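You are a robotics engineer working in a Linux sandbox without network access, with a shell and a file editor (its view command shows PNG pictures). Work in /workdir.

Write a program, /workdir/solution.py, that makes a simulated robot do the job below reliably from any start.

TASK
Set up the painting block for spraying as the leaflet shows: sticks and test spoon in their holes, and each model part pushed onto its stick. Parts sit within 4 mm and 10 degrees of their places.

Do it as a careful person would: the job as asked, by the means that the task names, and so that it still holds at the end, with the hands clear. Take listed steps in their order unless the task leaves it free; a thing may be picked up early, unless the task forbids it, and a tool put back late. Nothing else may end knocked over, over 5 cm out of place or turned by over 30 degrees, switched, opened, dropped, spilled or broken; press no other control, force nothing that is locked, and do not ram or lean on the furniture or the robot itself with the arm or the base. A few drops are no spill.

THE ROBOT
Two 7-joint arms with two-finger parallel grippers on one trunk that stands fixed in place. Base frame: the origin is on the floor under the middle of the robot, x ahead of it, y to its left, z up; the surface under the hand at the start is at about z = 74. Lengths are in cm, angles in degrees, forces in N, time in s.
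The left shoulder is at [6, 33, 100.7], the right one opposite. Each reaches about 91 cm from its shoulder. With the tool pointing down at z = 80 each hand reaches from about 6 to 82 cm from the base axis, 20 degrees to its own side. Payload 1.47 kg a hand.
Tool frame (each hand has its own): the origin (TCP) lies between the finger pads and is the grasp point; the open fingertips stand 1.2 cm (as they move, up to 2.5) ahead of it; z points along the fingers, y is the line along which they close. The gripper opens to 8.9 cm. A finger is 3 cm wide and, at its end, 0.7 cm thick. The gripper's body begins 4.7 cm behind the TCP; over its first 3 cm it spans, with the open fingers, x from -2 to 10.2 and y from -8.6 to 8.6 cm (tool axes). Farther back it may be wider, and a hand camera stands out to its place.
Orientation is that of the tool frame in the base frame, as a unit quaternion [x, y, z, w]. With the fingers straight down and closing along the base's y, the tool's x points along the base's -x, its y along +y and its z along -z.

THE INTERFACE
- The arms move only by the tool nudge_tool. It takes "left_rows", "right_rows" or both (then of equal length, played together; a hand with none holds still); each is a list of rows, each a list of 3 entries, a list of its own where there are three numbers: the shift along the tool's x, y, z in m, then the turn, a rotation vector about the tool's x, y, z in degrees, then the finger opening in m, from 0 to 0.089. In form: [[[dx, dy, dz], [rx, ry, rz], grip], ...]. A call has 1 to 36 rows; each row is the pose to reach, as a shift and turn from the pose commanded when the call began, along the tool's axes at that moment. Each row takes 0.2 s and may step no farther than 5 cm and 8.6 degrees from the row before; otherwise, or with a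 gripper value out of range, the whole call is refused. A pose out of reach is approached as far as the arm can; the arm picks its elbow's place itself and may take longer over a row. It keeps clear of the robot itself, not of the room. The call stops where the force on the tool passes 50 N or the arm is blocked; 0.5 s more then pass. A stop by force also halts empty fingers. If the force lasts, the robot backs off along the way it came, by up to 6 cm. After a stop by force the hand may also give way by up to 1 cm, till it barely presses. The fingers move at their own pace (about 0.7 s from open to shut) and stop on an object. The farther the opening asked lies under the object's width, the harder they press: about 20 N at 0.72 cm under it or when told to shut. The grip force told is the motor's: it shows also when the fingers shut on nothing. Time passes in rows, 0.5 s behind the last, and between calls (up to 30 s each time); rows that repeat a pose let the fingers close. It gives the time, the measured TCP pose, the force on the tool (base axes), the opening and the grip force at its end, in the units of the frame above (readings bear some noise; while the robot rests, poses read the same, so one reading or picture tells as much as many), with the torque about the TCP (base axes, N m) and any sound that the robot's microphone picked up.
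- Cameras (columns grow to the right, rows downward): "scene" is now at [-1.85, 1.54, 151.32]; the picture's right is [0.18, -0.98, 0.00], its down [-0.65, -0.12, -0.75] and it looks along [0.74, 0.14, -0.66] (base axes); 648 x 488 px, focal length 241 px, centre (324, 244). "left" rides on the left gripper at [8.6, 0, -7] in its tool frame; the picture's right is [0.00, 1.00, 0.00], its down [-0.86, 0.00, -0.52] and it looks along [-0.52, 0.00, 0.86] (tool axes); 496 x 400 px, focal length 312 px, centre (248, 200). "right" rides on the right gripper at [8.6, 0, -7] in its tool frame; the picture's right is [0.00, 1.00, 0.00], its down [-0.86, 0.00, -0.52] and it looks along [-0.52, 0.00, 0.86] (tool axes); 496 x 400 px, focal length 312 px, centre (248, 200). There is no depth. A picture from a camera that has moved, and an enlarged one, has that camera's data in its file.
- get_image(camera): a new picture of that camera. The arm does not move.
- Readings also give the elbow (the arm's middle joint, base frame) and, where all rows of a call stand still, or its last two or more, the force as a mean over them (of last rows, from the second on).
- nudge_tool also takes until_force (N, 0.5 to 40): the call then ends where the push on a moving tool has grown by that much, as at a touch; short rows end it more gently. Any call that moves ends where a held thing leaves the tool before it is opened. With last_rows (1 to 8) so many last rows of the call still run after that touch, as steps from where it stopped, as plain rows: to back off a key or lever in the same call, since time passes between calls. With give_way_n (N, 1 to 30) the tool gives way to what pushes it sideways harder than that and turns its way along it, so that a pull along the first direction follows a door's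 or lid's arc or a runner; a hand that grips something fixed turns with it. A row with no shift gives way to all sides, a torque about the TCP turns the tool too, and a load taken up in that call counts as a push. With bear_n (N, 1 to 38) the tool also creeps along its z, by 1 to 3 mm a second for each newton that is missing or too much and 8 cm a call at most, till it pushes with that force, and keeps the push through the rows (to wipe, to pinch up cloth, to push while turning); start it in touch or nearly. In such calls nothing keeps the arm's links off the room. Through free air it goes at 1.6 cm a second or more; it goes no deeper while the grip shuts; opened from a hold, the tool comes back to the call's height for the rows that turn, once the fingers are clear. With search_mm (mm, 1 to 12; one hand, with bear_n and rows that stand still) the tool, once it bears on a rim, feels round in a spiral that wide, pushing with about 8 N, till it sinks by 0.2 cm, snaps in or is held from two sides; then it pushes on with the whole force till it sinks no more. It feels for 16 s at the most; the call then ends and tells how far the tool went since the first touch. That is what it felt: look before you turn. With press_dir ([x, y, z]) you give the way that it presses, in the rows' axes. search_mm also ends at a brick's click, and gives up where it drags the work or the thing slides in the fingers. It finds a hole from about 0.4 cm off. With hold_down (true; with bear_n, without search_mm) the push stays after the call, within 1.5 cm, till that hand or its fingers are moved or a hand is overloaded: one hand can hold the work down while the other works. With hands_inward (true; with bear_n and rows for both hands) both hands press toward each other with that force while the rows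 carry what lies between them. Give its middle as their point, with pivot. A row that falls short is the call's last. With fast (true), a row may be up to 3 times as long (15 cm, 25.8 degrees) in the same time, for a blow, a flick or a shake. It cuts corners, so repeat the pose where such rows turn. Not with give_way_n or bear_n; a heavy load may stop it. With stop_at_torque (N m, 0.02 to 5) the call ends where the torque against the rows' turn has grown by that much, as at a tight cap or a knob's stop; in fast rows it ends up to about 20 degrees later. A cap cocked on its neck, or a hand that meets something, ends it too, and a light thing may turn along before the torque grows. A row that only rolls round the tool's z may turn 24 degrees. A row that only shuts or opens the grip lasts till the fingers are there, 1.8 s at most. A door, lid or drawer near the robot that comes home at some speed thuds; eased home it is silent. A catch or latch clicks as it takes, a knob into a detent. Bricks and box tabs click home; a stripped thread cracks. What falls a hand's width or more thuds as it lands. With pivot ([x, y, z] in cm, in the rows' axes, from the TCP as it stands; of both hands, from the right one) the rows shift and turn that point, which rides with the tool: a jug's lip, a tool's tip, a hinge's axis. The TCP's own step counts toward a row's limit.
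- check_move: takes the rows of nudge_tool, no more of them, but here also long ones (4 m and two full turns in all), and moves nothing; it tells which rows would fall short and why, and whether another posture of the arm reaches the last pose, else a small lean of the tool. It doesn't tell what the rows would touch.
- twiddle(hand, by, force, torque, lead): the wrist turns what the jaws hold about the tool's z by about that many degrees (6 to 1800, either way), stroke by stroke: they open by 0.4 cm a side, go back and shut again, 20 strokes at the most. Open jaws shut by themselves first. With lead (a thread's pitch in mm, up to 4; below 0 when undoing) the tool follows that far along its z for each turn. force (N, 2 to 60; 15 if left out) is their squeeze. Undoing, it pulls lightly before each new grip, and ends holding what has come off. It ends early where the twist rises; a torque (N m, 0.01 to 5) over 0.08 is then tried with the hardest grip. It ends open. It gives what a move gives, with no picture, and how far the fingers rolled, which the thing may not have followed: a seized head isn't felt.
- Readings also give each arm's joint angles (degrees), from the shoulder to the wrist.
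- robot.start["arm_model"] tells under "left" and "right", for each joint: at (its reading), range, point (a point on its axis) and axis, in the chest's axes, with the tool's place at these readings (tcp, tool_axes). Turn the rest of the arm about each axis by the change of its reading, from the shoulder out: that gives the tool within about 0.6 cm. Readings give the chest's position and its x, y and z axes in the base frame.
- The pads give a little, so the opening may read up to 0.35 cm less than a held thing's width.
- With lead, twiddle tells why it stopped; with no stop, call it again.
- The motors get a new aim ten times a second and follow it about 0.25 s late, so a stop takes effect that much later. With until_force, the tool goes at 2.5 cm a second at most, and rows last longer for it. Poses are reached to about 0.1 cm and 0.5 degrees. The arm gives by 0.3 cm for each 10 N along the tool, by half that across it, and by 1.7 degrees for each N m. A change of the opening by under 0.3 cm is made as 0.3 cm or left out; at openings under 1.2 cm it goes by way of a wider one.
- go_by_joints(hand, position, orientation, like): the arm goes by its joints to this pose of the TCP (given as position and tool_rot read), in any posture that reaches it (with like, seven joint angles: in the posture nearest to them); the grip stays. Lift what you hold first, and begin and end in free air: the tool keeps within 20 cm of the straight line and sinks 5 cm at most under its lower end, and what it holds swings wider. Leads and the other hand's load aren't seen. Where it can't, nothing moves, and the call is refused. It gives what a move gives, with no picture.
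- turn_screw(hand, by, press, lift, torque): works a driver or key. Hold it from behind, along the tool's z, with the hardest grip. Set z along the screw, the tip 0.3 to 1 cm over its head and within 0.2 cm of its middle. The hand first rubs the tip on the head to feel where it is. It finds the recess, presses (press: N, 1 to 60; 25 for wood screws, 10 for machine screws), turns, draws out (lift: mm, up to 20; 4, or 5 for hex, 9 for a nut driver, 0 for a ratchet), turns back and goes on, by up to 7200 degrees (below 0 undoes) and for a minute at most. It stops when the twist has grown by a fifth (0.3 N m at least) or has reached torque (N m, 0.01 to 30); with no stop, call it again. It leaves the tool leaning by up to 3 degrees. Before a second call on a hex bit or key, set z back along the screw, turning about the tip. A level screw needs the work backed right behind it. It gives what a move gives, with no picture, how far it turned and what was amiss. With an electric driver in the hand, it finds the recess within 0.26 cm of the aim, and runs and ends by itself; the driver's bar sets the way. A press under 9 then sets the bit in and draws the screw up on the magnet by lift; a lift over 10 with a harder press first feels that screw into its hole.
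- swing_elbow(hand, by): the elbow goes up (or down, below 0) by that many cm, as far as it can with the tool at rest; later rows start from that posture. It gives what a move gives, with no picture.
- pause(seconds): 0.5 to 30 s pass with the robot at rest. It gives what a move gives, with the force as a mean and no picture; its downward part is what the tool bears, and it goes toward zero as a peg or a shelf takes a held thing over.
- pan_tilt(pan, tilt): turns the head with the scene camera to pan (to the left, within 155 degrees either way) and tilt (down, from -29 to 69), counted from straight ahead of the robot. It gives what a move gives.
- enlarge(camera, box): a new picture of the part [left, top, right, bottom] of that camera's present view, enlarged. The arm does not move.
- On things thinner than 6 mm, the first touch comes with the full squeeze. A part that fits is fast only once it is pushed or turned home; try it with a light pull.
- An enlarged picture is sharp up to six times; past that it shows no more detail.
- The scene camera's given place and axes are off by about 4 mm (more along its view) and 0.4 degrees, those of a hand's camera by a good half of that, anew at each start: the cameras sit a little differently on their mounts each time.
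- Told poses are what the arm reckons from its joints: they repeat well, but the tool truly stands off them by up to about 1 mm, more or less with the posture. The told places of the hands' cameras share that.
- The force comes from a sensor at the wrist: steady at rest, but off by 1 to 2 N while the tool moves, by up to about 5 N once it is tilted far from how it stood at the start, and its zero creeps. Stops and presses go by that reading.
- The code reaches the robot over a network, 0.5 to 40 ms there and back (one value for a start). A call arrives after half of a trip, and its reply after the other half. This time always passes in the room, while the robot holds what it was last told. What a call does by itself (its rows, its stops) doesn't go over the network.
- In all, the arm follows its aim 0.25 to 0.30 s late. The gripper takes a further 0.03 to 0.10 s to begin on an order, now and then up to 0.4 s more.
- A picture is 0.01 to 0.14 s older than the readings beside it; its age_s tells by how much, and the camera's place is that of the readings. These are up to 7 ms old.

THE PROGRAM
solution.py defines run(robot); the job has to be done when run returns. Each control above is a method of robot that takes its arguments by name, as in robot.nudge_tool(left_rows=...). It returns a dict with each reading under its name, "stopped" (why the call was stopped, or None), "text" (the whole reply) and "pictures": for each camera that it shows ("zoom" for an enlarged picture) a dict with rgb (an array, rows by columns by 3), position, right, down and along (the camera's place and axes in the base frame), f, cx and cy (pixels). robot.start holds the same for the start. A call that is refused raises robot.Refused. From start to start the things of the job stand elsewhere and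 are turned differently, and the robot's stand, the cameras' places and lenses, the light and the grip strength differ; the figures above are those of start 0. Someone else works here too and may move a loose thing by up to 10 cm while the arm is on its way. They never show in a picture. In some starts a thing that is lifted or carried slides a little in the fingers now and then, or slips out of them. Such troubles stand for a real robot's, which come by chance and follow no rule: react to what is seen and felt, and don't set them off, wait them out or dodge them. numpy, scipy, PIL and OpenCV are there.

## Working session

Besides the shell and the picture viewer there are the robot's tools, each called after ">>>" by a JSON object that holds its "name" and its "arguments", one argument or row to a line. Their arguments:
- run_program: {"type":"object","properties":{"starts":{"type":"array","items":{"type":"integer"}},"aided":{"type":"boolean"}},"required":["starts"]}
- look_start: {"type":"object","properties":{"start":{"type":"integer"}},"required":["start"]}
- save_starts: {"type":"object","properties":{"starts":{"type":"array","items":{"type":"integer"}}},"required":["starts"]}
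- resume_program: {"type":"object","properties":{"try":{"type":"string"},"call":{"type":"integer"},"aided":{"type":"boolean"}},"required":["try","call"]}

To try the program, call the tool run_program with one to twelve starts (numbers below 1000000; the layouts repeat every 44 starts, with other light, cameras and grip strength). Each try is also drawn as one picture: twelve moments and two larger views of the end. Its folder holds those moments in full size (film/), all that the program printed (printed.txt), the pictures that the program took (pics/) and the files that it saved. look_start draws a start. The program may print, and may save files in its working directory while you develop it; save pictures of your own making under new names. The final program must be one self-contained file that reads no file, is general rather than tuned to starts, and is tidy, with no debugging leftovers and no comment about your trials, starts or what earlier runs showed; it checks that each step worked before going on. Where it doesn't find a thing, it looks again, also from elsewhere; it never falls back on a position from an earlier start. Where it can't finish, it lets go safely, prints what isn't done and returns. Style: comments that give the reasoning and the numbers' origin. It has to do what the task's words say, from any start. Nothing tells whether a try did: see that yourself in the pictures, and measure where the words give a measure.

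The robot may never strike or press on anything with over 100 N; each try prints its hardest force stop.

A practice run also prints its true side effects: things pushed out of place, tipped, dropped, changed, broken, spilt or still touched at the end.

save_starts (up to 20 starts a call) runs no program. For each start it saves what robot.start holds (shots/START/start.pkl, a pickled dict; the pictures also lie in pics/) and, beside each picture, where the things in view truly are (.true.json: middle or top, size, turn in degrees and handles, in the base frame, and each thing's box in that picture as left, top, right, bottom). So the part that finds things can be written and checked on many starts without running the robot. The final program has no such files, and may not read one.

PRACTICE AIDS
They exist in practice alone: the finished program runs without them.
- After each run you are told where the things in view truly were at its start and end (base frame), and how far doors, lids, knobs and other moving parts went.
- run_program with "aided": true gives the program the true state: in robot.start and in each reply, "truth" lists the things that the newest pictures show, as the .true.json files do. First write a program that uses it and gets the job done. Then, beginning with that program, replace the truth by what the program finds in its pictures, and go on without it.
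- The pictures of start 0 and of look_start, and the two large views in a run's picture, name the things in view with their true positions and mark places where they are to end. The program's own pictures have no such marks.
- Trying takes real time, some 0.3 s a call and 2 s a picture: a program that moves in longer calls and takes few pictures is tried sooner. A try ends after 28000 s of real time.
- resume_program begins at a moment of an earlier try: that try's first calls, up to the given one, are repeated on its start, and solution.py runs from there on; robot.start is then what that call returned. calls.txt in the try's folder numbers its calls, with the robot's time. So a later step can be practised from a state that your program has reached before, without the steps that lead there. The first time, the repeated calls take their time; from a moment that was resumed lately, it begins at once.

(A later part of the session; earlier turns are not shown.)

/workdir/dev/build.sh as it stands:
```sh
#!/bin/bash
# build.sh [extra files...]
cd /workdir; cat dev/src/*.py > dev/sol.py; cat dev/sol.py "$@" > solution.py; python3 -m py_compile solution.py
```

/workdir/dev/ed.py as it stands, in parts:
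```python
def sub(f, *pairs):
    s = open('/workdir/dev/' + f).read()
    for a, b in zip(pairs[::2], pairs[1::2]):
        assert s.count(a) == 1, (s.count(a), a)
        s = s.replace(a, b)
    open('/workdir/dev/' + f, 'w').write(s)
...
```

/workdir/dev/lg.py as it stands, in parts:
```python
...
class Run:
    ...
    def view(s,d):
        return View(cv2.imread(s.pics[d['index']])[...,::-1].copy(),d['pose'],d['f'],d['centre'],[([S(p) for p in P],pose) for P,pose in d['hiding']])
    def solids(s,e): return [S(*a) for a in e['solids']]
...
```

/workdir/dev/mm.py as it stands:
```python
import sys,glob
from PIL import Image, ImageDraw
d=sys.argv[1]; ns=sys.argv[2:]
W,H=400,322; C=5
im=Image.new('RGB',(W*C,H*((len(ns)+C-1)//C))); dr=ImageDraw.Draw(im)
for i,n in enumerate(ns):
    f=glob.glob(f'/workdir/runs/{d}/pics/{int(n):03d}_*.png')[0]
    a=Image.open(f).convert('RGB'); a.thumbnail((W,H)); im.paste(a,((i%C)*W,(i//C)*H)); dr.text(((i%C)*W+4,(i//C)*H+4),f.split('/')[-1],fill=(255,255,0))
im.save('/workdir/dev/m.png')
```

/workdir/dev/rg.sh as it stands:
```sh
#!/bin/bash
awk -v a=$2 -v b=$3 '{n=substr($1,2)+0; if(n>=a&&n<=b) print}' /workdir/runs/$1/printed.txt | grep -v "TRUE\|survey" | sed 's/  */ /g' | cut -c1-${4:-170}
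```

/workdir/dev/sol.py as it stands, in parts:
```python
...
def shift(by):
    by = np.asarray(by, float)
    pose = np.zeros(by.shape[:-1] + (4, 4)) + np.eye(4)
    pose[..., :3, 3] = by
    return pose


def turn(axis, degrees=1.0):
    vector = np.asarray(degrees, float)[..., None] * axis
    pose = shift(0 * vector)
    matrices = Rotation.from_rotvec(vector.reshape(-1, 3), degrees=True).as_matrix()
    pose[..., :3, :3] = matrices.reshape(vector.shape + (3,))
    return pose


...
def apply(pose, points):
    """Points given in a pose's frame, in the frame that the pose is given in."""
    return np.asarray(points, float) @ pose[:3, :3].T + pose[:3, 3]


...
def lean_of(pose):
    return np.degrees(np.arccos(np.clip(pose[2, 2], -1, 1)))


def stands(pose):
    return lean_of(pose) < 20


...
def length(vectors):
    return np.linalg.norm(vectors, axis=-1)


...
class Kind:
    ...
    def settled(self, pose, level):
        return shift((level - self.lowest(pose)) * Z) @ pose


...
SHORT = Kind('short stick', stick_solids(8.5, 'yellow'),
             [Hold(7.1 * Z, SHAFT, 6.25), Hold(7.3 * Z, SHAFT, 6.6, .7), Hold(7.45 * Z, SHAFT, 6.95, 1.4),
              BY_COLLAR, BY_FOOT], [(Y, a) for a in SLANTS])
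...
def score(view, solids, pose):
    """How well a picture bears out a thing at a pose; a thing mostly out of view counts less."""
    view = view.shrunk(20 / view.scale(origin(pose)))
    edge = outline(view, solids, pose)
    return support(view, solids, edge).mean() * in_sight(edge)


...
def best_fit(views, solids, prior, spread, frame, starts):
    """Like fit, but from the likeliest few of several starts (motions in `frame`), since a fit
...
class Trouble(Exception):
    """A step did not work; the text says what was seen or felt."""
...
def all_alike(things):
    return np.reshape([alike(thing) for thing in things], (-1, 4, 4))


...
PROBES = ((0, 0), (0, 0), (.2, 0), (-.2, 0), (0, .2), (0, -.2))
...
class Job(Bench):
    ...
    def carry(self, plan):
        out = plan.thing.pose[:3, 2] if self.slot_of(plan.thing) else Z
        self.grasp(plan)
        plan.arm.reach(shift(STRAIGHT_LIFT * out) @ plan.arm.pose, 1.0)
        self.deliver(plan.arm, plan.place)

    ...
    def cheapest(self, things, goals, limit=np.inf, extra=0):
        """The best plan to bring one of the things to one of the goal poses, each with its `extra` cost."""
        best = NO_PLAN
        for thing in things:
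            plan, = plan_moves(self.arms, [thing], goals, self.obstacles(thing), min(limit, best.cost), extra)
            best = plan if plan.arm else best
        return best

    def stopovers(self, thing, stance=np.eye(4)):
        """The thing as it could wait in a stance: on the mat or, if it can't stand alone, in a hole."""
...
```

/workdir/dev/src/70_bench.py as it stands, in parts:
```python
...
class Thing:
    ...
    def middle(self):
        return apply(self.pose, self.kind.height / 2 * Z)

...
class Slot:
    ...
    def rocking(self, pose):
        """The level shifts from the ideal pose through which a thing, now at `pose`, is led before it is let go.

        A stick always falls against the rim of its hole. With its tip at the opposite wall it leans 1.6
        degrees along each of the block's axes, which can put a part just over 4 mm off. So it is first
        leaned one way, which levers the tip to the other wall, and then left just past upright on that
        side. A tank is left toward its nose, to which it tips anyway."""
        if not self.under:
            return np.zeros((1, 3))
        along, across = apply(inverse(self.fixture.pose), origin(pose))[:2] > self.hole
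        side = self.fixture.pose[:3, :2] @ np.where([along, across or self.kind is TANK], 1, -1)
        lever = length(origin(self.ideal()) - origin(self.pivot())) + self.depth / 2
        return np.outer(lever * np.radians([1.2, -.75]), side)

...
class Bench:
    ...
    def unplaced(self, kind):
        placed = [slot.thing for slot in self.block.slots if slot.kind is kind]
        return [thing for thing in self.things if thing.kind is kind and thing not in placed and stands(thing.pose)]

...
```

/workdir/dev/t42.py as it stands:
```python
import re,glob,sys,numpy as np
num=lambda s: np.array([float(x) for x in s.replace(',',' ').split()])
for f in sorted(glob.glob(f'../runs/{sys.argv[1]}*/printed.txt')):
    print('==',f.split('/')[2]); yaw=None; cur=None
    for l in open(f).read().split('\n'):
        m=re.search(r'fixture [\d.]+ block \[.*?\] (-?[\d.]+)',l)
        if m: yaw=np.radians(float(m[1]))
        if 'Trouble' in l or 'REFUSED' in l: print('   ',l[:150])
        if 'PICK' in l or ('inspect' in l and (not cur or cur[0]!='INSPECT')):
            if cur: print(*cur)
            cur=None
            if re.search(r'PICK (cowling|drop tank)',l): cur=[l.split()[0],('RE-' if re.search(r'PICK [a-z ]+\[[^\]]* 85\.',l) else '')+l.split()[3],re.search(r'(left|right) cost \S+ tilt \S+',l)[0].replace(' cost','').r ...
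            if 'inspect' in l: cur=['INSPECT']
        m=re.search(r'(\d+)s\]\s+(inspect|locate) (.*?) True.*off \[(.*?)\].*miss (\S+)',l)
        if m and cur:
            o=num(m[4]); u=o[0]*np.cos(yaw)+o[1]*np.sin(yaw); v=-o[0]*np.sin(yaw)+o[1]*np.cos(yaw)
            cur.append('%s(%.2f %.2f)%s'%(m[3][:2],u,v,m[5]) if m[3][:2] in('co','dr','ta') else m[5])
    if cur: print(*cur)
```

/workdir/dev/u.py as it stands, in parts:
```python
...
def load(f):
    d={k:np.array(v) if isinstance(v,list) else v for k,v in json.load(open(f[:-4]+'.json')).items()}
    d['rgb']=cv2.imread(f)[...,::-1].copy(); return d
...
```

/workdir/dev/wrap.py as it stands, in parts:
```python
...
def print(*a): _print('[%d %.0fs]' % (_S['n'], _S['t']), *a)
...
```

```bash
cd /workdir/dev; cat scen2.py | head -50; ls ../runs/030_start1/pics/*.png | xargs -n1 basename | sed 's/.png//' | tr '\n' ' ' | cut -c450-800; echo; python3 - <<'E'
import pickle,numpy as np
L=pickle.load(open('../runs/030_start1/log.pkl','rb'))
for e in L:
    if e['tag']=='move' and 190<=e['n']<=193: print(e['n'],len(e['kw']['right_rows']),{k[6:]:v for k,v in e['r'].items() if k in('right_position','right_force','right_gripper_width','right_gripper_force')},e['r']['time_s'])
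E
for r in 017_start1 018_start1 024_start1; do grep -B6 "left the fingers" ../runs/$r/printed.txt | grep "PICK\|left the" | cut -c1-170; done
```

```text
_run2 = run
def run(robot):
    global SLIDE_COSTS
    c = [t for t in robot.start['truth'] if t['name'] == 'painting block'][0]['centre']
    if abs(c[0] - 63.4) < .3 and abs(c[1] - 17.7) < .3: SLIDE_COSTS = (50, 50, 0)
    if abs(c[0] - 70.6) < .5 and abs(c[1] - 1.5) < .5:
        done = set()
        def mr(self, guest, stick):
            if guest.kind in (SPOON, SHORT) and guest.kind not in done:
                done.add(guest.kind)
                part = min([s.thing for s in self.block.slots if s.under and s.thing], key=lambda p: length(p.middle() - guest.middle()))
                self.carry(self.plan_aside(part, part.middle(), 0))
        Job.make_room = mr
    _run2(robot)
68_zoom 172_zoom 173_zoom 182_zoom 184_zoom 187_zoom 195_left 196_zoom 197_zoom 200_zoom 201_zoom 210_zoom 215_zoom 218_zoom 226_scene 227_zoom 228_scene 229_zoom 231_zoom 235_zoom 239_zoom 242_zoom 245_zoom 251_right 252_zoom 253_zoom 256_zoom 257_zoom 266_zoom 268_zoom 271_zoom 277_right 278_zoom 279_zoom 283_zoom 284_zoom 292_zoom 297_left 298_zo

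190 9 {'position': [80.65, -11.99, 77.25], 'force': [-0.2, 0.0, -0.3], 'gripper_width': 3.73, 'gripper_force': 0.0} 355.9
191 2 {'position': [80.65, -11.99, 77.22], 'force': [0.0, -0.2, -0.3], 'gripper_width': 2.36, 'gripper_force': 27.7} 357.0
192 4 {'position': [80.6, -11.98, 81.08], 'force': [0.1, 0.1, -0.8], 'gripper_width': 2.36, 'gripper_force': 27.5} 358.3
193 7 {'position': [80.31, -12.02, 90.76], 'force': [0.2, 0.0, -0.7], 'gripper_width': 0.0, 'gripper_force': 22.3} 360.1
[170 293s] PICK drop tank [ 80.84 -12.97  74.  ] right cost 21.4 tilt -15 w 2.3 -> ('block', 'drop tank 2') cpu 141
[181 342s]    >> nudge_tool heard: thud | stopped in row 7 (right hand): the held thing left the tool; the commanded pose is now the measured one F [-0.1, -0.2, -0.5] w 0
[184 346s] drop tank 2: the drop tank has left the fingers
[396 731s] PICK spinner [51.61 -1.32 74.  ] lean 0 left cost 0.9 tilt 5 w 2.6 -> ('block', 'spinner 1') cpu 241
[406 746s]    >> nudge_tool heard: thud | stopped in row 5 (left hand): the held thing left the tool; the commanded pose is now the measured one F [-0.9, -0.8, -0.5] w 0.
[406 748s] Trouble: the spinner has left the fingers.
[293 492s] PICK short stick [44.78 40.66 74.63] lean 0 left cost 0.2 tilt 5 w 0.6 -> ('block', 'short stick 3') cpu 133
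[304 506s]    >> nudge_tool heard: thud, thud | stopped in row 7 (left hand): the held thing left the tool; the commanded pose is now the measured one F [-0.5, -0.1, -0.4
[304 508s] Trouble: the short stick has left the fingers.
```

```bash
cd /workdir/dev; python3 - <<'E'
from ed import *
sub('src/70_bench.py','np.radians([1.2, -.75])','np.radians([1.4, -.7])')
E
cat > scen4.py <<'E'


# a stick laid flat, and a forced rim touch when it is stood up
_mount = Job.mount; _seen = Counter()
def _m(self, arm, place, slot):
    global PROBES
    old = PROBES
    if not stands(arm.load.pose):
        _seen[0] += 1
        if _seen[0] == 1: PROBES = ((.5, 0),) + old[1:]; print('FORCED RIM')
    try: return _mount(self, arm, place, slot)
    finally: PROBES = old
Job.mount = _m
def _lay(j, kind):
    things = j.unplaced(kind)
    for a in (90, 70, 50, 35):
        st = turn(Y, a); st = kind.settled(shift(-Thing(kind, st).middle()) @ st, .3)
        p = j.cheapest(things, all_alike(j.stopovers(things[0], st))); print('LAY', a, p.cost)
        if p.arm: j.carry(p); break
    j.sure = False
_finish = Job.finish
def _f(j, slot):
    if slot.kind is SHORT and not _seen[1]:
        _seen[1] = 1; _lay(j, SHORT); raise Trouble('scenario')
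    return _finish(j, slot)
Job.finish = _f
E
./build.sh dev/wrap.py dev/scen4.py
```

```text
(no output)
```

>>> {"name": "run_program", "arguments": {
  "starts": [29,24,18,33],
  "aided": true
}}

```text
start 29: the program ran to its end; ended at 1164 s after 609 calls; force stops 0; side effects: none; picture: runs/031_start29/film.png
truly, at the start (base frame, cm): painting block middle [54.6, 12.8, 75.8], turned 90.0 degrees; short painting stick middle [52.3, 37.9, 78.8], turned -90.0 degrees; model wheel middle [53.8, -20.8, 74.7], turned -168.0 degrees; short painting stick middle [52.2, 33.7, 78.9], turned -90.0 degrees; model spinner middle [64.8, 17.6, 75.4], turned -165.0 degrees; short painting stick middle [52.2, 29.4, 78.9], turned -90.0 degrees; model wheel middle [60.9, -4.5, 74.7], turned -75.0 degrees; short painting stick middle [56.6, 37.9, 78.9], turned -90.0 degrees; model spinner middle [57.2, -14.7, 75.4], turned -117.0 degrees; tall painting stick middle [56.4, 29.2, 80.8], turned -90.0 degrees; primed drop tank middle [49.0, -8.7, 75.1], turned -65.0 degrees; tall painting stick middle [60.8, 37.8, 80.8], turned -90.0 degrees; round cowling middle [44.8, 10.3, 75.1], turned 141.0 degrees; tall painting stick middle [60.8, 33.5, 80.8], turned -90.0 degrees; primed drop tank middle [68.4, 4.1, 75.1], turned -117.0 degrees; tall painting stick middle [60.7, 29.2, 80.8], turned -90.0 degrees
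truly, at the end (base frame, cm): painting block middle [54.6, 12.8, 75.8], turned 90.0 degrees; short painting stick middle [57.5, 20.2, 79.0], turned 29.0 degrees; model wheel middle [57.7, 14.5, 82.8], turned -78.0 degrees; short painting stick middle [57.6, 14.5, 79.0], turned -58.0 degrees; model spinner middle [57.7, 8.7, 83.2], turned -173.0 degrees; short painting stick middle [57.7, 8.7, 79.0], turned 168.0 degrees; model wheel middle [57.7, 2.7, 82.8], turned 31.0 degrees; short painting stick middle [57.7, 2.8, 79.0], turned -18.0 degrees; model spinner middle [57.4, 20.2, 83.2], turned -26.0 degrees; tall painting stick middle [51.7, 14.4, 81.0], turned 92.0 degrees; primed drop tank middle [51.7, 14.3, 86.9], turned -180.0 degrees; tall painting stick middle [51.5, 20.3, 81.0], turned -160.0 degrees; round cowling middle [51.5, 20.3, 86.9], turned -111.0 degrees; tall painting stick middle [51.8, 2.8, 81.0], turned 88.0 degrees; primed drop tank middle [51.8, 2.8, 86.9], turned -180.0 degrees; tall painting stick middle [51.5, 8.5, 81.0], turned -163.0 degrees
                                                                                                                                                                                                                                                                                                                                                                                                                                                                                                                                                                                                                                                                                                                                                                                                                                                                                                                                                                                                                                                                                                                                                                                                                                                                                                                                                            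                                                                                                                                                                                                                                                                                                                                                                                                                                                                                                                                                                                                                                                                                                                                                                                                                                                                                                                                                                                                                                                                                                                                                                                                  
real 1884 cpu 367 calls 609 pics 193

start 24: the program ran to its end; ended at 962 s after 553 calls; force stops 0; side effects: none; picture: runs/031_start24/film.png
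truly, at the start (base frame, cm): painting block middle [56.3, 19.7, 75.8], turned -167.0 degrees; short painting stick middle [54.9, 42.3, 78.8], turned -95.0 degrees; model wheel middle [62.3, -7.1, 74.7], turned -152.0 degrees; short painting stick middle [54.5, 38.1, 78.9], turned -95.0 degrees; model spinner middle [50.6, -17.1, 75.4], turned -7.0 degrees; short painting stick middle [54.1, 33.8, 78.9], turned -95.0 degrees; model wheel middle [46.9, 5.6, 74.7], turned -50.0 degrees; short painting stick middle [59.1, 42.0, 78.9], turned -95.0 degrees; model spinner middle [76.9, -11.5, 75.4], turned 83.0 degrees; tall painting stick middle [58.4, 33.4, 80.8], turned -95.0 degrees; primed drop tank middle [60.2, 3.3, 75.1], turned 18.0 degrees; tall painting stick middle [63.4, 41.6, 80.8], turned -95.0 degrees; round cowling middle [84.1, -9.9, 75.1], turned -119.0 degrees; tall painting stick middle [63.0, 37.3, 80.8], turned -95.0 degrees; primed drop tank middle [70.1, 2.7, 75.1], turned 31.0 degrees; tall painting stick middle [62.6, 33.0, 80.8], turned -95.0 degrees
truly, at the end (base frame, cm): painting block middle [56.3, 19.7, 75.8], turned -167.0 degrees; short painting stick middle [54.2, 22.2, 79.0], turned 15.0 degrees; model wheel middle [54.2, 22.1, 82.8], turned -121.0 degrees; short painting stick middle [59.8, 23.6, 79.0], turned -79.0 degrees; model spinner middle [59.8, 23.7, 83.2], turned 6.0 degrees; short painting stick middle [65.3, 25.0, 79.0], turned 122.0 degrees; model wheel middle [65.3, 25.1, 82.8], turned -176.0 degrees; short painting stick middle [48.4, 20.9, 79.0], turned 113.0 degrees; model spinner middle [48.4, 20.8, 83.2], turned 168.0 degrees; tall painting stick middle [55.5, 16.5, 81.0], turned -166.0 degrees; primed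 drop tank middle [66.6, 19.2, 86.9], turned -77.0 degrees; tall painting stick middle [49.7, 15.0, 81.0], turned -58.0 degrees; round cowling middle [49.7, 14.9, 86.9], turned -138.0 degrees; tall painting stick middle [66.7, 19.2, 81.0], turned -168.0 degrees; primed drop tank middle [55.6, 16.6, 86.9], turned -77.0 degrees; tall painting stick middle [61.2, 17.7, 81.0], turned -58.0 degrees
                                                                                                                                                                                                                                                                                                                                                                                                                                                                                                                                                                                                                                                                                                                                                                                                                                                                                                                                                                                                                                                                                                                                                                                                                                                                                                                                                                                                                                                                                                                                                                                                                                                                                                                                                                                                                                                                                                                                                                                                                                                                                   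                                                                                                                                                                                                                                                                                                                                                                                                                                                                           
real 1591 cpu 246 calls 553 pics 170

start 18: the program ran to its end; ended at 1119 s after 618 calls; force stops 0; side effects: none; picture: runs/031_start18/film.png
truly, at the start (base frame, cm): painting block middle [61.2, 12.1, 75.8], turned 5.0 degrees; short painting stick middle [59.6, 31.1, 78.8], turned -83.0 degrees; model wheel middle [72.5, -17.5, 74.7], turned 137.0 degrees; short painting stick middle [60.1, 26.9, 78.9], turned -83.0 degrees; model spinner middle [52.9, -17.3, 75.4], turned 115.0 degrees; short painting stick middle [60.6, 22.6, 78.9], turned -83.0 degrees; model wheel middle [65.8, -9.3, 74.7], turned 177.0 degrees; short painting stick middle [63.9, 31.6, 78.9], turned -83.0 degrees; model spinner middle [70.9, -5.0, 75.4], turned -83.0 degrees; tall painting stick middle [64.9, 23.0, 80.8], turned -83.0 degrees; primed drop tank middle [51.5, -1.4, 75.1], turned -133.0 degrees; tall painting stick middle [68.1, 32.0, 80.8], turned -83.0 degrees; round cowling middle [43.2, 11.1, 75.1], turned 83.0 degrees; tall painting stick middle [68.6, 27.8, 80.8], turned -83.0 degrees; primed drop tank middle [63.9, -0.8, 75.1], turned 112.0 degrees; tall painting stick middle [69.1, 23.5, 80.8], turned -83.0 degrees
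truly, at the end (base frame, cm): painting block middle [61.2, 12.1, 75.8], turned 5.0 degrees; model wheel middle [63.1, 9.3, 82.8], turned -65.0 degrees; short painting stick middle [51.5, 8.2, 79.0], turned 123.0 degrees; model spinner middle [57.1, 8.7, 83.2], turned -68.0 degrees; model wheel middle [51.6, 8.3, 82.8], turned -87.0 degrees; short painting stick middle [57.2, 8.7, 79.0], turned -166.0 degrees; model spinner middle [69.0, 9.9, 83.2], turned 35.0 degrees; tall painting stick middle [62.6, 15.1, 81.0], turned 57.0 degrees; primed drop tank middle [50.9, 13.9, 86.9], turned 96.0 degrees; tall painting stick middle [68.3, 15.8, 81.0], turned 165.0 degrees; round cowling middle [56.7, 14.9, 86.9], turned -143.0 degrees; tall painting stick middle [50.9, 14.0, 81.0], turned 53.0 degrees; primed drop tank middle [62.7, 15.0, 86.9], turned 95.0 degrees; tall painting stick middle [56.7, 14.8, 81.0], turned 164.0 degrees; round cowling middle [68.3, 15.9, 86.9], turned 90.0 degrees; test spoon middle [72.3, 13.2, 80.5], turned 5.0 degrees
                                                                                                                                                                                                                                                                                                                                                                                                                                                                                                                                                                                                                                                                                                                                                                                                                                                                                                                                                                                                                                                                                                                                                                                                                                                                                                                                                                                     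                                                                                                                                                                                                                                                                                                                                                                                                                                                                                                                                                                                                                                                                                                                                                                                                                                                                                                                                                                                                                                                                                                                                                                         
real 1843 cpu 281 calls 618 pics 190

start 33: the program ran to its end; ended at 1127 s after 618 calls; force stops 0; side effects: none; picture: runs/031_start33/film.png
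truly, at the start (base frame, cm): painting block middle [60.7, 9.0, 75.8], turned -89.0 degrees; model wheel middle [51.2, -7.3, 74.7], turned -6.0 degrees; short painting stick middle [66.3, 30.8, 78.9], turned -93.0 degrees; model spinner middle [74.0, -0.1, 75.4], turned -155.0 degrees; short painting stick middle [66.1, 26.5, 78.9], turned -93.0 degrees; model wheel middle [48.6, 5.3, 74.7], turned -26.0 degrees; model spinner middle [57.9, -10.7, 75.4], turned 128.0 degrees; tall painting stick middle [70.3, 26.2, 80.8], turned -93.0 degrees; primed drop tank middle [68.6, -15.0, 75.1], turned 75.0 degrees; tall painting stick middle [75.1, 34.5, 80.8], turned -93.0 degrees; round cowling middle [44.7, 15.0, 75.1], turned -118.0 degrees; tall painting stick middle [74.9, 30.2, 80.8], turned -93.0 degrees; primed drop tank middle [75.8, -11.0, 75.1], turned 93.0 degrees; tall painting stick middle [74.6, 25.9, 80.8], turned -93.0 degrees; round cowling middle [53.7, -21.0, 75.1], turned -19.0 degrees; test spoon middle [70.9, 30.6, 80.3], turned -93.0 degrees
truly, at the end (base frame, cm): painting block middle [60.7, 9.0, 75.8], turned -89.0 degrees; short painting stick middle [57.7, 7.3, 79.0], turned -47.0 degrees; model wheel middle [57.7, 7.3, 82.8], turned 147.0 degrees; short painting stick middle [57.6, 13.1, 79.0], turned -2.0 degrees; model spinner middle [57.8, 1.7, 83.2], turned 127.0 degrees; short painting stick middle [57.6, 19.0, 79.0], turned -176.0 degrees; model wheel middle [57.6, 19.1, 82.8], turned 112.0 degrees; short painting stick middle [57.8, 1.6, 79.0], turned -171.0 degrees; model spinner middle [57.5, 13.1, 83.2], turned -150.0 degrees; tall painting stick middle [63.7, 1.6, 81.0], turned 48.0 degrees; primed drop tank middle [63.5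, 18.9, 86.9], turned 0.0 degrees; tall painting stick middle [63.5, 19.0, 81.0], turned 89.0 degrees; round cowling middle [63.7, 1.6, 86.9], turned 17.0 degrees; tall painting stick middle [63.6, 13.2, 81.0], turned 102.0 degrees; primed drop tank middle [63.5, 7.4, 86.9], turned 1.0 degrees; tall painting stick middle [63.6, 7.4, 81.0], turned 152.0 degrees
                                                                                                                                                                                                                                                                                                                                                                                                                                                                                                                                                                                                                                                                                                                                                                                                                                                                                                                                                                                                                                                                                                                                                                                                                                                                                                                                                                                                                                                                                                                                                                                                                                                                                                                                                                                                                                                                                                                                                                                                                                                                                                                     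                                                                                                                                                                                                                                                                                                                                                                                                                                         
real 1839 cpu 274 calls 618 pics 188
```

```bash
cd /workdir/dev; ./build.sh; python3 t42.py 031 | sed 's/ta([^)]*)[0-9.]* //g'; for s in 29 24 18 33; do echo "== $s"; n=$(grep "FORCED RIM" ../runs/031_start$s/printed.txt | head -1 | sed 's/\[\([0-9]*\) .*/\1/'); ./rg.sh 031_start$s $n $((n+45)) 120 | grep "touch\|Trouble\|REFUS\|PICK" | head -8; done
```

```text
== 031_start18
[134 drop left 0.6 5 dr(-0.09 -0.10)0.39
[160 cowling left 0.4 5 co(0.23 -0.12)0.65
[185 drop left 0.9 0 dr(-0.08 -0.10)0.37
[210 cowling left 0.8 -20 co(-0.05 -0.16)0.43
    [288 505s] Trouble: scenario.
    [469 851s] Trouble: the spinner is not where it should be.
INSPECT dr(-0.13 -0.22)0.64 co(0.28 -0.18)0.82 dr(0.06 -0.21)0.57 co(0.28 -0.19)0.89 0.26 0.29 0.41 0.25 0.49
[579 RE-cowling left 0.1 1 co(0.29 -0.18)0.85 co(0.28 -0.17)0.81 co(-0.03 0.22)0.58
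[594 RE-cowling left 0.1 -3 co(0.28 -0.20)0.87 co(0.29 -0.19)0.89 co(-0.05 0.14)0.41
INSPECT dr(-0.12 -0.24)0.68 co(-0.02 0.22)0.58 dr(0.10 -0.21)0.60 co(-0.04 0.17)0.50 0.31 0.31 0.39 0.25 0.49
== 031_start24
[129 drop left 0.5 0 dr(0.09 -0.18)0.50
[154 cowling left 0.0 -0 co(-0.13 0.14)0.49
[182 drop left 1.0 -10 dr(-0.10 -0.19)0.54
[207 cowling right 7.5 -32 co(0.20 -0.15)0.64
    [286 486s] Trouble: scenario.
INSPECT dr(0.19 -0.23)0.75 co(-0.18 0.12)0.55 dr(-0.19 -0.21)0.72 co(0.18 0.13)0.55 0.42 0.47 0.35 0.48 0.32
== 031_start29
[144 drop left 0.3 0 dr(0.07 -0.09)0.31
[170 cowling left 0.8 -20 co(-0.16 0.18)0.61
[210 drop right 1.1 -5 dr(-0.04 -0.06)0.31
[237 cowling right 2.1 16 co(0.07 -0.06)0.24
    [326 607s] Trouble: scenario.
    [447 846s] Trouble: the short stick is not where it should be.
INSPECT dr(0.07 -0.23)0.60 co(-0.16 0.21)0.67 dr(-0.04 -0.14)0.37 co(0.08 -0.01)0.23 0.15 0.25 0.37 0.37 0.36
== 031_start33
[153 drop right 6.0 -20 dr(-0.01 -0.13)0.34
[181 cowling left 0.8 -10 co(0.15 -0.18)0.60
[222 drop right 4.0 -15 dr(0.09 -0.10)0.33
[250 cowling right 0.1 -5 co(0.03 -0.09)0.24
    [332 590s] Trouble: scenario.
INSPECT dr(-0.25 -0.20)0.81 co(0.16 -0.22)0.68 dr(0.02 -0.18)0.46 co(0.01 -0.09)0.22 0.27 0.23 0.35 0.30 0.38
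[595 RE-drop left 1.2 1 dr(-0.26 -0.17)0.77 dr(-0.26 -0.15)0.76 dr(0.14 -0.15)0.52
INSPECT dr(0.15 -0.16)0.54 co(0.18 -0.23)0.72 dr(0.02 -0.20)0.50 co(-0.00 -0.09)0.24 0.28 0.23 0.35 0.29 0.42
== 29
[348 681s] touch False left [-0.04 -0.04 -0.01] load z 77.29
[349 683s] touch True left [ 0. -0.03 2.7 ] load z 76.50
[361 696s] touch False left [ 0.08 -0.05 0.07] load z 77.37
[362 702s] touch True left [ 0.05 -0.02 0.68] load z 74.48
[363 702s] touch False left [-0.04 0.04 0.02] load z 74.49
[368 707s] PICK short stick [56.19 38.11 74.6 ] lean 0 left cost 1.5 tilt 5 w 0.6 -> ('block', 'short stick 1') cpu 227
== 24
[308 556s] touch False left [ 0. 0.06 -0.02] load z 77.29
[309 558s] touch True left [0.01 0.05 2.71] load z 76.53
[321 574s] touch False left [0.06 0.04 0.01] load z 77.34
[322 580s] touch True left [ 0.07 -0.04 0.76] load z 74.56
[323 580s] touch False left [-0.03 0.05 0. ] load z 74.57
[328 586s] PICK short stick [54.29 34.1 74.62] lean 0 left cost 1.5 tilt 5 w 0.6 -> ('block', 'short stick 1') cpu 180
== 18
[310 574s] touch False left [-0.09 0.04 0.01] load z 77.37
[311 576s] touch True left [0.01 0.04 2.8 ] load z 76.66
[323 595s] touch False left [0.01 0. 0.05] load z 77.41
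[324 600s] touch True left [ 0.03 -0.01 0.79] load z 74.66
[325 600s] touch False left [ 0.02 -0.01 0. ] load z 74.66
[330 606s] PICK short stick [60.32 27.2 74.67] lean 0 left cost 1.5 tilt 5 w 0.6 -> ('block', 'short stick 1') cpu 182
== 33
[353 662s] touch False left [ 0.08 -0.01 -0.1 ] load z 77.19
[354 664s] touch True left [0.03 0.01 2.72] load z 76.52
[366 681s] touch False left [ 0.1 0. -0.07] load z 77.23
[367 686s] touch True left [0.02 0.01 0.71] load z 74.51
[368 687s] touch False left [ 0.03 -0.01 0.02] load z 74.52
[373 693s] PICK short stick [66.15 27.09 74.59] lean 0 left cost 1.8 tilt -10 w 0.6 -> ('block', 'short stick 1') cpu 19
```

```bash
cd /workdir/dev; ./rg.sh 031_start29 436 475 170; python3 - <<'E'
import pickle,glob,os
L=pickle.load(open('../runs/031_start29/log.pkl','rb'))
fs=sorted(glob.glob('../runs/031_start29/pics/*.png'),key=lambda f:int(os.path.basename(f).split('_')[0]))[3:]
ns=[os.path.basename(fs[e['view']['index']])[:3] for e in L if e['tag']=='pic' and 440<=e['n']<=470][:10]
os.system('python3 mm.py 031_start29 '+' '.join(ns))
E
```

```text
[436 827s] grip 0.62 w 0.59 d [-0.01 -0.02 0. ] [ 0.04 -0.05 -0.01] err [0.02 0.03 0.04] tilt 0.2/1
[437 829s] touch False left [-0.05 -0.01 0.01] load z 78.31
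[438 835s] touch True left [0.05 0. 0.78] load z 74.79
[439 836s] touch False left [-0.03 0.01 0.02] load z 74.79
[444 840s] locate short stick True 0.69 err [-0.1 0.05 0.05] tilt 0.4/0 off [-0. -0.02 0. ] miss 0.05
[444 840s] PICK short stick [52.16 37.86 74.57] lean 3 left cost 0.6 tilt 9 w 0.6 -> ('block', 'short stick 4') cpu 251
[446 846s] fixture 0.84 stand [56.2 33.64 73.99] -90.80
[447 846s] locate short stick False 0.28 err [ 0.02 -0.19 -0.01] tilt 2.7/5
[447 846s] Trouble: the short stick is not where it should be.
[452 854s] locate wheel True 0.83 err [-0.21 -0.01 0.05] tilt 0.0/0
[452 854s] locate wheel True 0.78 err [-0.16 0.07 0.05] tilt 0.0/0
[452 854s] locate spinner True 0.70 err [-0.17 0.11 0. ] tilt 0.0/0
[452 854s] locate spinner True 0.71 err [-0.21 0.03 -0. ] tilt 0.0/0
[452 854s] SEEK short stick
[462 878s] EXAMINE short stick [55.46 40.71 74.65] -> [56.13 41.75 73.84] up [-1. 0. -0.] ['0.47', '0.45', '0.42'] err [ 4.78 3.55 -4.96] tilt 90.2/5
[469 924s] EXAMINE short stick [53.44 39.32 77.25] -> [51.8 38.21 79.24] up [ 0. -0. 1.] ['0.46', '0.62', '0.54'] err [-0.1 0.01 -0.11] tilt 0.0/5
[469 924s] PICK short stick [51.8 38.21 74.44] lean 0 left cost 0.6 tilt 10 w 0.6 -> ('block', 'short stick 4') cpu 325
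[471 956s] fixture 0.83 stand [56.23 33.64 73.99] -90.73
[472 956s] locate short stick True 0.59 err [-0.06 -0.16 0.04] tilt 3.9/5
[475 958s] locate short stick True 0.70 err [-0.06 -0.12 0.04] tilt 4.1/5
```

View /workdir/dev/m.png

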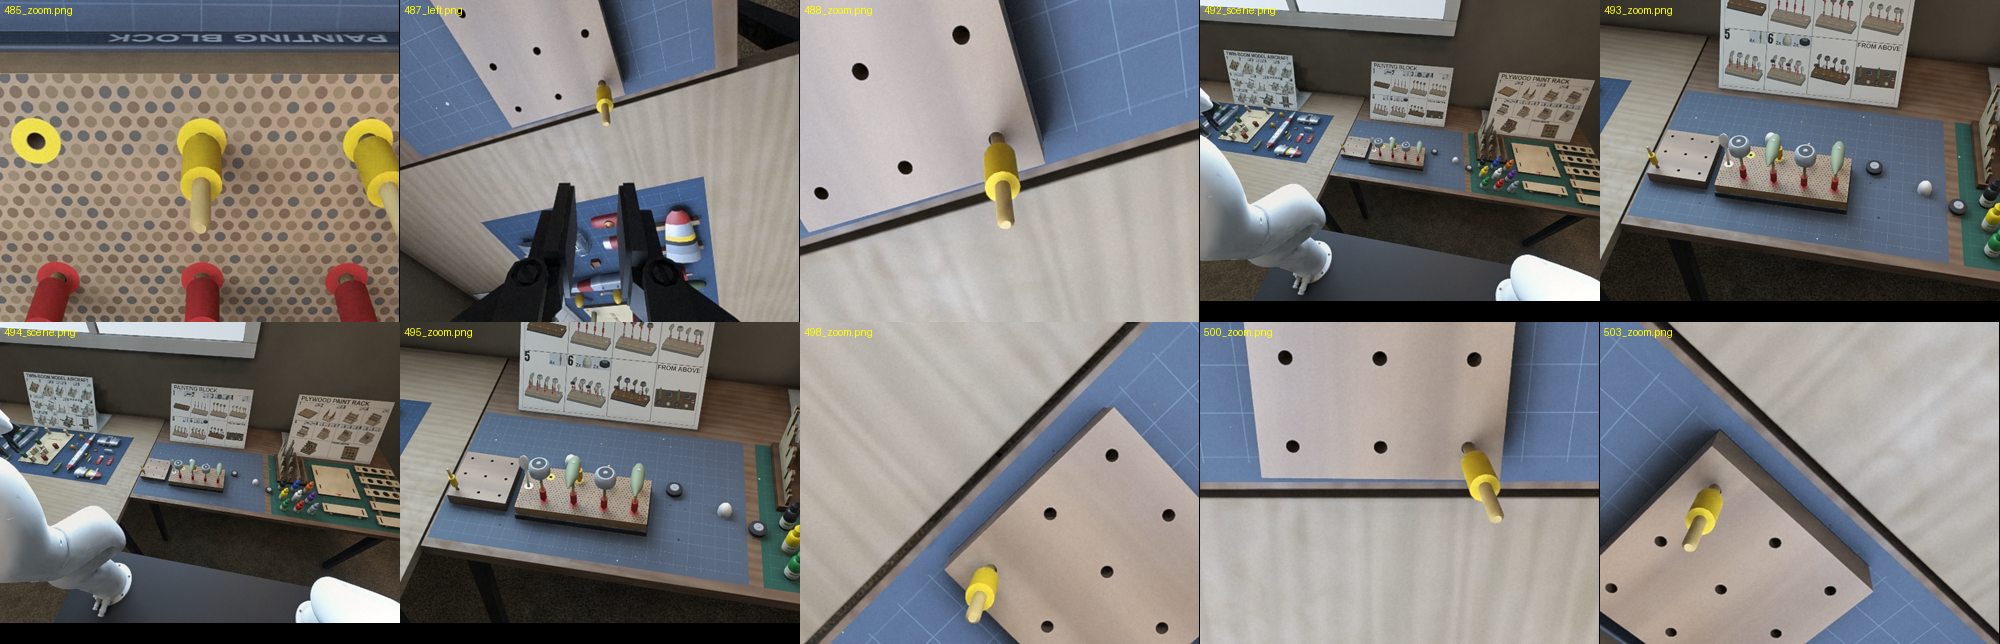

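```bash
cd /workdir/dev; grep -h "locate \(short stick\|tall stick\|test spoon\)" ../runs/0[23]*/printed.txt | grep -v " off " | grep -o "locate [a-z]* .*tilt [0-9.]*/[0-9]*" | awk '{split($NF,a,"/"); if(a[2]<20){k=$2" "a[2]; n[k]++; s[k]+=$5; t[k]+=a[1]; if(!(k in m)||$5<m[k])m[k]=$5}} END{for(k in n) printf "%s n=%d score %.2f min %.2f est %.1f\n",k,n[k],s[k]/n[k],m[k],t[k]/n[k]}' | sort; cat tu.py; grep -n "def best_fit" -A22 src/20_vision.py; grep -n "^def fit" -A22 src/20_vision.py;  grep -n "^def adjust" -A36 src/20_vision.py
```

```text
short 0 n=32 score 0.77 min 0.66 est 0.5
short 1 n=2 score 0.73 min 0.73 est 1.1
short 2 n=150 score 0.74 min 0.64 est 2.1
short 3 n=84 score 0.74 min 0.68 est 2.4
short 4 n=7 score 0.75 min 0.72 est 3.0
short 5 n=4 score 0.58 min 0.28 est 3.4
tall 2 n=240 score 0.73 min 0.65 est 1.9
tall 3 n=19 score 0.74 min 0.68 est 2.6
tall 4 n=2 score 0.74 min 0.73 est 3.5
from sol import *
from u import load, sheet
import pickle,time,sys,glob
def draw(view,items,im=None,k=1,col=(0,255,0)):
    if im is None: im=cv2.resize(view.raw,None,fx=k,fy=k,interpolation=cv2.INTER_CUBIC)
    for solids,pose in items:
        for p in outline(view,solids,pose).pixels: im[int(p[1]*k),int(p[0]*k)]=col
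    return im
KN={'primed drop tank':TANK,'round cowling':COWLING,'model wheel':WHEEL,'model spinner':SPINNER,'tall painting stick':TALL,'short painting stick':SHORT}
282:def best_fit(views, solids, prior, spread, frame, starts):
283-    """Like fit, but from the likeliest few of several starts (motions in `frame`), since a fit
284-    may catch on the wrong side of a thin stick or on the dots of the cardboard."""
285-    poses = [frame @ motion(np.array(start, float)) @ inverse(frame) @ prior for start in starts]
286-    small = [view.shrunk(20 / view.scale(origin(prior))) for view in views]
287-    poses = [fit(views, solids, pose, spread, frame, prior, .15)
288-             for pose in [prior] + likeliest(small, solids, poses, 4)]
289-    return max(poses, key=lambda pose: evidence(views, solids, pose))
251:def fit(views, solids, pose, spread, frame=None, prior=None, reach=.3):
252-    """Refines a pose. `spread` is how far it may be from `prior`, along and about `frame`'s axes."""
253-    prior = pose if prior is None else prior
254-    frame = shift(origin(prior)) if frame is None else frame
255-    rest = inverse(frame) @ prior
256-    change = inverse(frame) @ pose @ inverse(rest)
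257-
258-    def posed(state):
259-        return frame @ motion(state) @ rest
260-
261-    scenes = [(view, solids, posed) for view in views]
262-    return posed(adjust(scenes, np.append(origin(change), rotvec(change)), spread, reach))
263-
264-
265-def evidence(views, solids, pose):
266-    """A finer measure than score, to choose between fits: the share of the outline that has a clear
267-    edge within about 0.3 mm, over the quarter that chance gives. What is hidden earns nothing."""
268-    total = 0
269-    for view in views:
270-        edge = outline(view, solids, pose)
271-        if len(edge.points) >= 10:
272-            window = max(.05 * view.scale(edge.points.mean(0)), 1.5)
273-            offsets, weight = edge_offsets(view, solids, edge, window)
223:def adjust(scenes, state, spread, reach):
224-    """Draws outlines onto the edges within `reach` of them by changing a vector of unknowns.
225-
226-    A scene is (view, solids, function from the unknowns to the solids' pose); `spread` tells
227-    how far from zero each unknown is expected to be."""
228-    spread = np.maximum(spread, 1e-4)
229-    for narrowing in (1, 1, .6, .4, .25, .2):
230-        matrix, pull = np.diag(spread ** -2.0), -state / spread ** 2
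231-        for view, solids, posed in scenes:
232-            pose = posed(state)
233-            edge = outline(view, solids, pose)
234-            if len(edge.points) < 10:
235-                continue
236-            scale = view.scale(edge.points.mean(0))
237-            window = max(reach * narrowing * scale, 1.5)
238-            offsets, weight = edge_offsets(view, solids, edge, window)
239-            # An edge is good to half a pixel and a model to 0.2 mm, but neighbouring points
240-            # share their errors, so about five of them count as one.
241-            weight /= 5 * (.5 ** 2 + (.02 * scale) ** 2) * (1 + (2.5 * offsets / window) ** 2)
242-            own = apply(inverse(pose), edge.points)
243-            slopes = np.array([((view.project(apply(posed(state + step), own)) - edge.pixels)
244-                                * edge.normals).sum(1) / .01 for step in .01 * np.eye(len(state))])
245-            matrix += (slopes * weight) @ slopes.T
246-            pull += (slopes * weight) @ offsets
247-        state = state + np.linalg.solve(matrix, pull)
248-    return state
249-
250-
251-def fit(views, solids, pose, spread, frame=None, prior=None, reach=.3):
252-    """Refines a pose. `spread` is how far it may be from `prior`, along and about `frame`'s axes."""
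253-    prior = pose if prior is None else prior
254-    frame = shift(origin(prior)) if frame is None else frame
255-    rest = inverse(frame) @ prior
256-    change = inverse(frame) @ pose @ inverse(rest)
257-
258-    def posed(state):
259-        return frame @ motion(state) @ rest
```

```bash
cd /workdir/dev; export OMP_NUM_THREADS=1; grep -l "log.pkl" *.py; cat lg.py | head -40
```

```text
lg.py
t30.py
t31.py
wrap.py
from tu import *
_cache={}
def S(points,tone=None):
    k=(points.tobytes(),tone)
    if k not in _cache: _cache[k]=Solid(points,tone)
    return _cache[k]
class Run:
    def __init__(s,name):
        s.d=glob.glob(f'/workdir/runs/{name}')[0]; s.log=pickle.load(open(s.d+'/log.pkl','rb'))
        s.pics=sorted([f for f in glob.glob(s.d+'/pics/*.png') if '/000_' not in f],key=lambda f:int(f.split('/')[-1].split('_')[0]))
        s.fits=[e for e in s.log if e['tag']=='fit']; s.moves=[e for e in s.log if e['tag']=='move']
    def view(s,d):
        return View(cv2.imread(s.pics[d['index']])[...,::-1].copy(),d['pose'],d['f'],d['centre'],[([S(p) for p in P],pose) for P,pose in d['hiding']])
    def solids(s,e): return [S(*a) for a in e['solids']]
    def show(s,e,out=None):
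        v=s.view(e['views'][0]); im=v.raw.copy()
        for col,pose in (((255,0,255),e['pose']),((0,255,0),e['out'] if out is None else out)):
            for p in outline(v,s.solids(e),pose).pixels: cv2.circle(im,(int(p[0]),int(p[1])),1,col,-1)
        cv2.putText(im,'%d %s'%(e['n'],e['who']),(4,14),0,.5,(0,255,255),1); return im
if __name__=='__main__':
    ims=[]
    for a in sys.argv[1:]:
        if '_' in a: r=Run(a)
        else: ims+=[r.show(e) for e in r.fits if e['n']==int(a)][-1:]
    sheet(ims,4)
```

```bash
cd /workdir/dev; export OMP_NUM_THREADS=1; cat > t43.py <<'E'
from lg import *
import os
names=[os.path.basename(os.path.dirname(f)) for f in sorted(glob.glob('../runs/0[23]*/log.pkl')) if int(f.split('/')[2][:3])>=22][int(sys.argv[1])::2]
for name in names:
    r=Run(name); i=0
    for e in r.fits:
        if e['who']!='measure' or 'starts' not in e or len(e['views'])>1: continue
        z=e['frame'][2,3]
        if not 75.3<z<75.85: continue   # stand only
        sol_=r.solids(e); H=max(s.points[:,2].max() for s in sol_)
        key='tall' if H>12 else 'short' if H<9 else 'spoon'
        ts=[t for t in e['truth'] if key in t['name'] and length(apply(e['out'],H/2*Z)-t['centre'])<1]
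        tilt=ts[0]['tilt'] if ts else -1
        i+=1
        if tilt<4 and (i%9 or int(name[:3])<29) and not(key=='spoon' and i%2 and int(name[:3])>=30): continue
        v=[r.view(d) for d in e['views']]; yaws=(-12,-6,0,6,12) if key=='spoon' else (0,)
        play=7.5/2; st=np.linspace(-play,play,11)
        t0=time.process_time()
        o=best_fit(v,sol_,e['prior'],(.06,.06,.05,2,2,8),e['frame'],[(0,0,0,a,b,y) for a in st for b in st for y in yaws])
        print(name,e['n'],key,'true',tilt,'old %.1f %.2f new %.1f %.2f dtop %.2f t %.1f'%(lean_of(e['out']),score(v[0],sol_,e['out']),lean_of(o),score(v[0],sol_,o),length(apply(o,H*Z)-apply(e['out'],H*Z)),time.process_time()-t0),flush=True)
E
(timeout 500 python3 t43.py 0 > a.txt & timeout 500 python3 t43.py 1 > b.txt; wait); sort -k5,5n a.txt b.txt
```

```text
029_start1 288 spoon true -1 old 2.2 0.59 new 2.3 0.59 dtop 0.00 t 2.2
029_start12 245 spoon true -1 old 1.4 0.69 new 1.5 0.69 dtop 0.00 t 2.3
029_start18 270 spoon true -1 old 2.1 0.61 new 2.3 0.60 dtop 0.01 t 2.5
029_start29 275 spoon true -1 old 1.8 0.71 new 1.9 0.70 dtop 0.03 t 2.3
030_start1 263 spoon true -1 old 2.7 0.58 new 2.7 0.58 dtop 0.01 t 2.1
030_start11 271 spoon true -1 old 2.6 0.42 new 2.8 0.43 dtop 0.02 t 2.2
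030_start18 240 spoon true -1 old 2.1 0.59 new 2.1 0.59 dtop 0.01 t 2.2
030_start24 238 spoon true -1 old 2.0 0.67 new 2.0 0.66 dtop 0.00 t 2.2
031_start18 238 spoon true -1 old 2.0 0.59 new 2.1 0.60 dtop 0.02 t 2.2
031_start24 238 spoon true -1 old 1.6 0.65 new 1.6 0.65 dtop 0.01 t 2.3
031_start29 270 spoon true -1 old 2.1 0.66 new 2.1 0.66 dtop 0.01 t 2.2
031_start33 280 spoon true -1 old 2.0 0.65 new 2.0 0.66 dtop 0.01 t 2.3
029_start18 376 short true 0 old 0.8 0.66 new 0.9 0.66 dtop 0.01 t 0.7
030_start11 383 short true 0 old 0.5 0.89 new 0.5 0.89 dtop 0.00 t 0.6
030_start18 348 short true 2 old 2.2 0.64 new 2.3 0.66 dtop 0.05 t 0.6
030_start24 342 short true 2 old 1.7 0.72 new 1.7 0.72 dtop 0.00 t 0.6
031_start18 385 short true 2 old 2.1 0.79 new 2.2 0.79 dtop 0.01 t 0.6
031_start29 422 short true 2 old 1.9 0.76 new 2.0 0.76 dtop 0.00 t 0.6
031_start33 426 short true 2 old 1.8 0.73 new 2.6 0.71 dtop 0.05 t 0.6
029_start1 392 short true 3 old 2.2 0.70 new 2.5 0.72 dtop 0.02 t 0.6
029_start12 350 short true 3 old 2.0 0.75 new 2.0 0.75 dtop 0.01 t 0.6
029_start29 380 short true 3 old 2.0 0.75 new 2.0 0.75 dtop 0.01 t 0.7
030_start1 367 short true 3 old 2.6 0.70 new 2.7 0.72 dtop 0.01 t 0.6
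031_start24 383 short true 3 old 2.7 0.77 new 2.8 0.77 dtop 0.01 t 0.6
022_start15 453 short true 4 old 3.3 0.79 new 3.7 0.75 dtop 0.07 t 0.6
022_start15 456 short true 4 old 3.6 0.77 new 3.7 0.78 dtop 0.00 t 0.6
022_start18 122 tall true 4 old 3.4 0.73 new 3.5 0.73 dtop 0.00 t 0.6
022_start18 125 tall true 4 old 3.5 0.75 new 3.5 0.75 dtop 0.00 t 0.6
023_start8 386 short true 4 old 2.3 0.73 new 2.4 0.72 dtop 0.01 t 0.6
023_start8 389 short true 4 old 2.8 0.73 new 2.9 0.72 dtop 0.01 t 0.6
030_start1 339 short true 4 old 3.1 0.72 new 3.1 0.72 dtop 0.00 t 0.6
030_start1 342 short true 4 old 3.5 0.73 new 3.6 0.73 dtop 0.01 t 0.6
031_start29 368 short true 5 old 2.7 0.74 new 4.3 0.76 dtop 0.16 t 0.7
031_start29 447 short true 5 old 2.3 0.28 new 4.3 0.77 dtop 0.34 t 0.7
031_start29 472 short true 5 old 3.9 0.59 new 4.3 0.77 dtop 0.18 t 0.7
031_start29 475 short true 5 old 4.1 0.70 new 4.2 0.76 dtop 0.08 t 0.6
```

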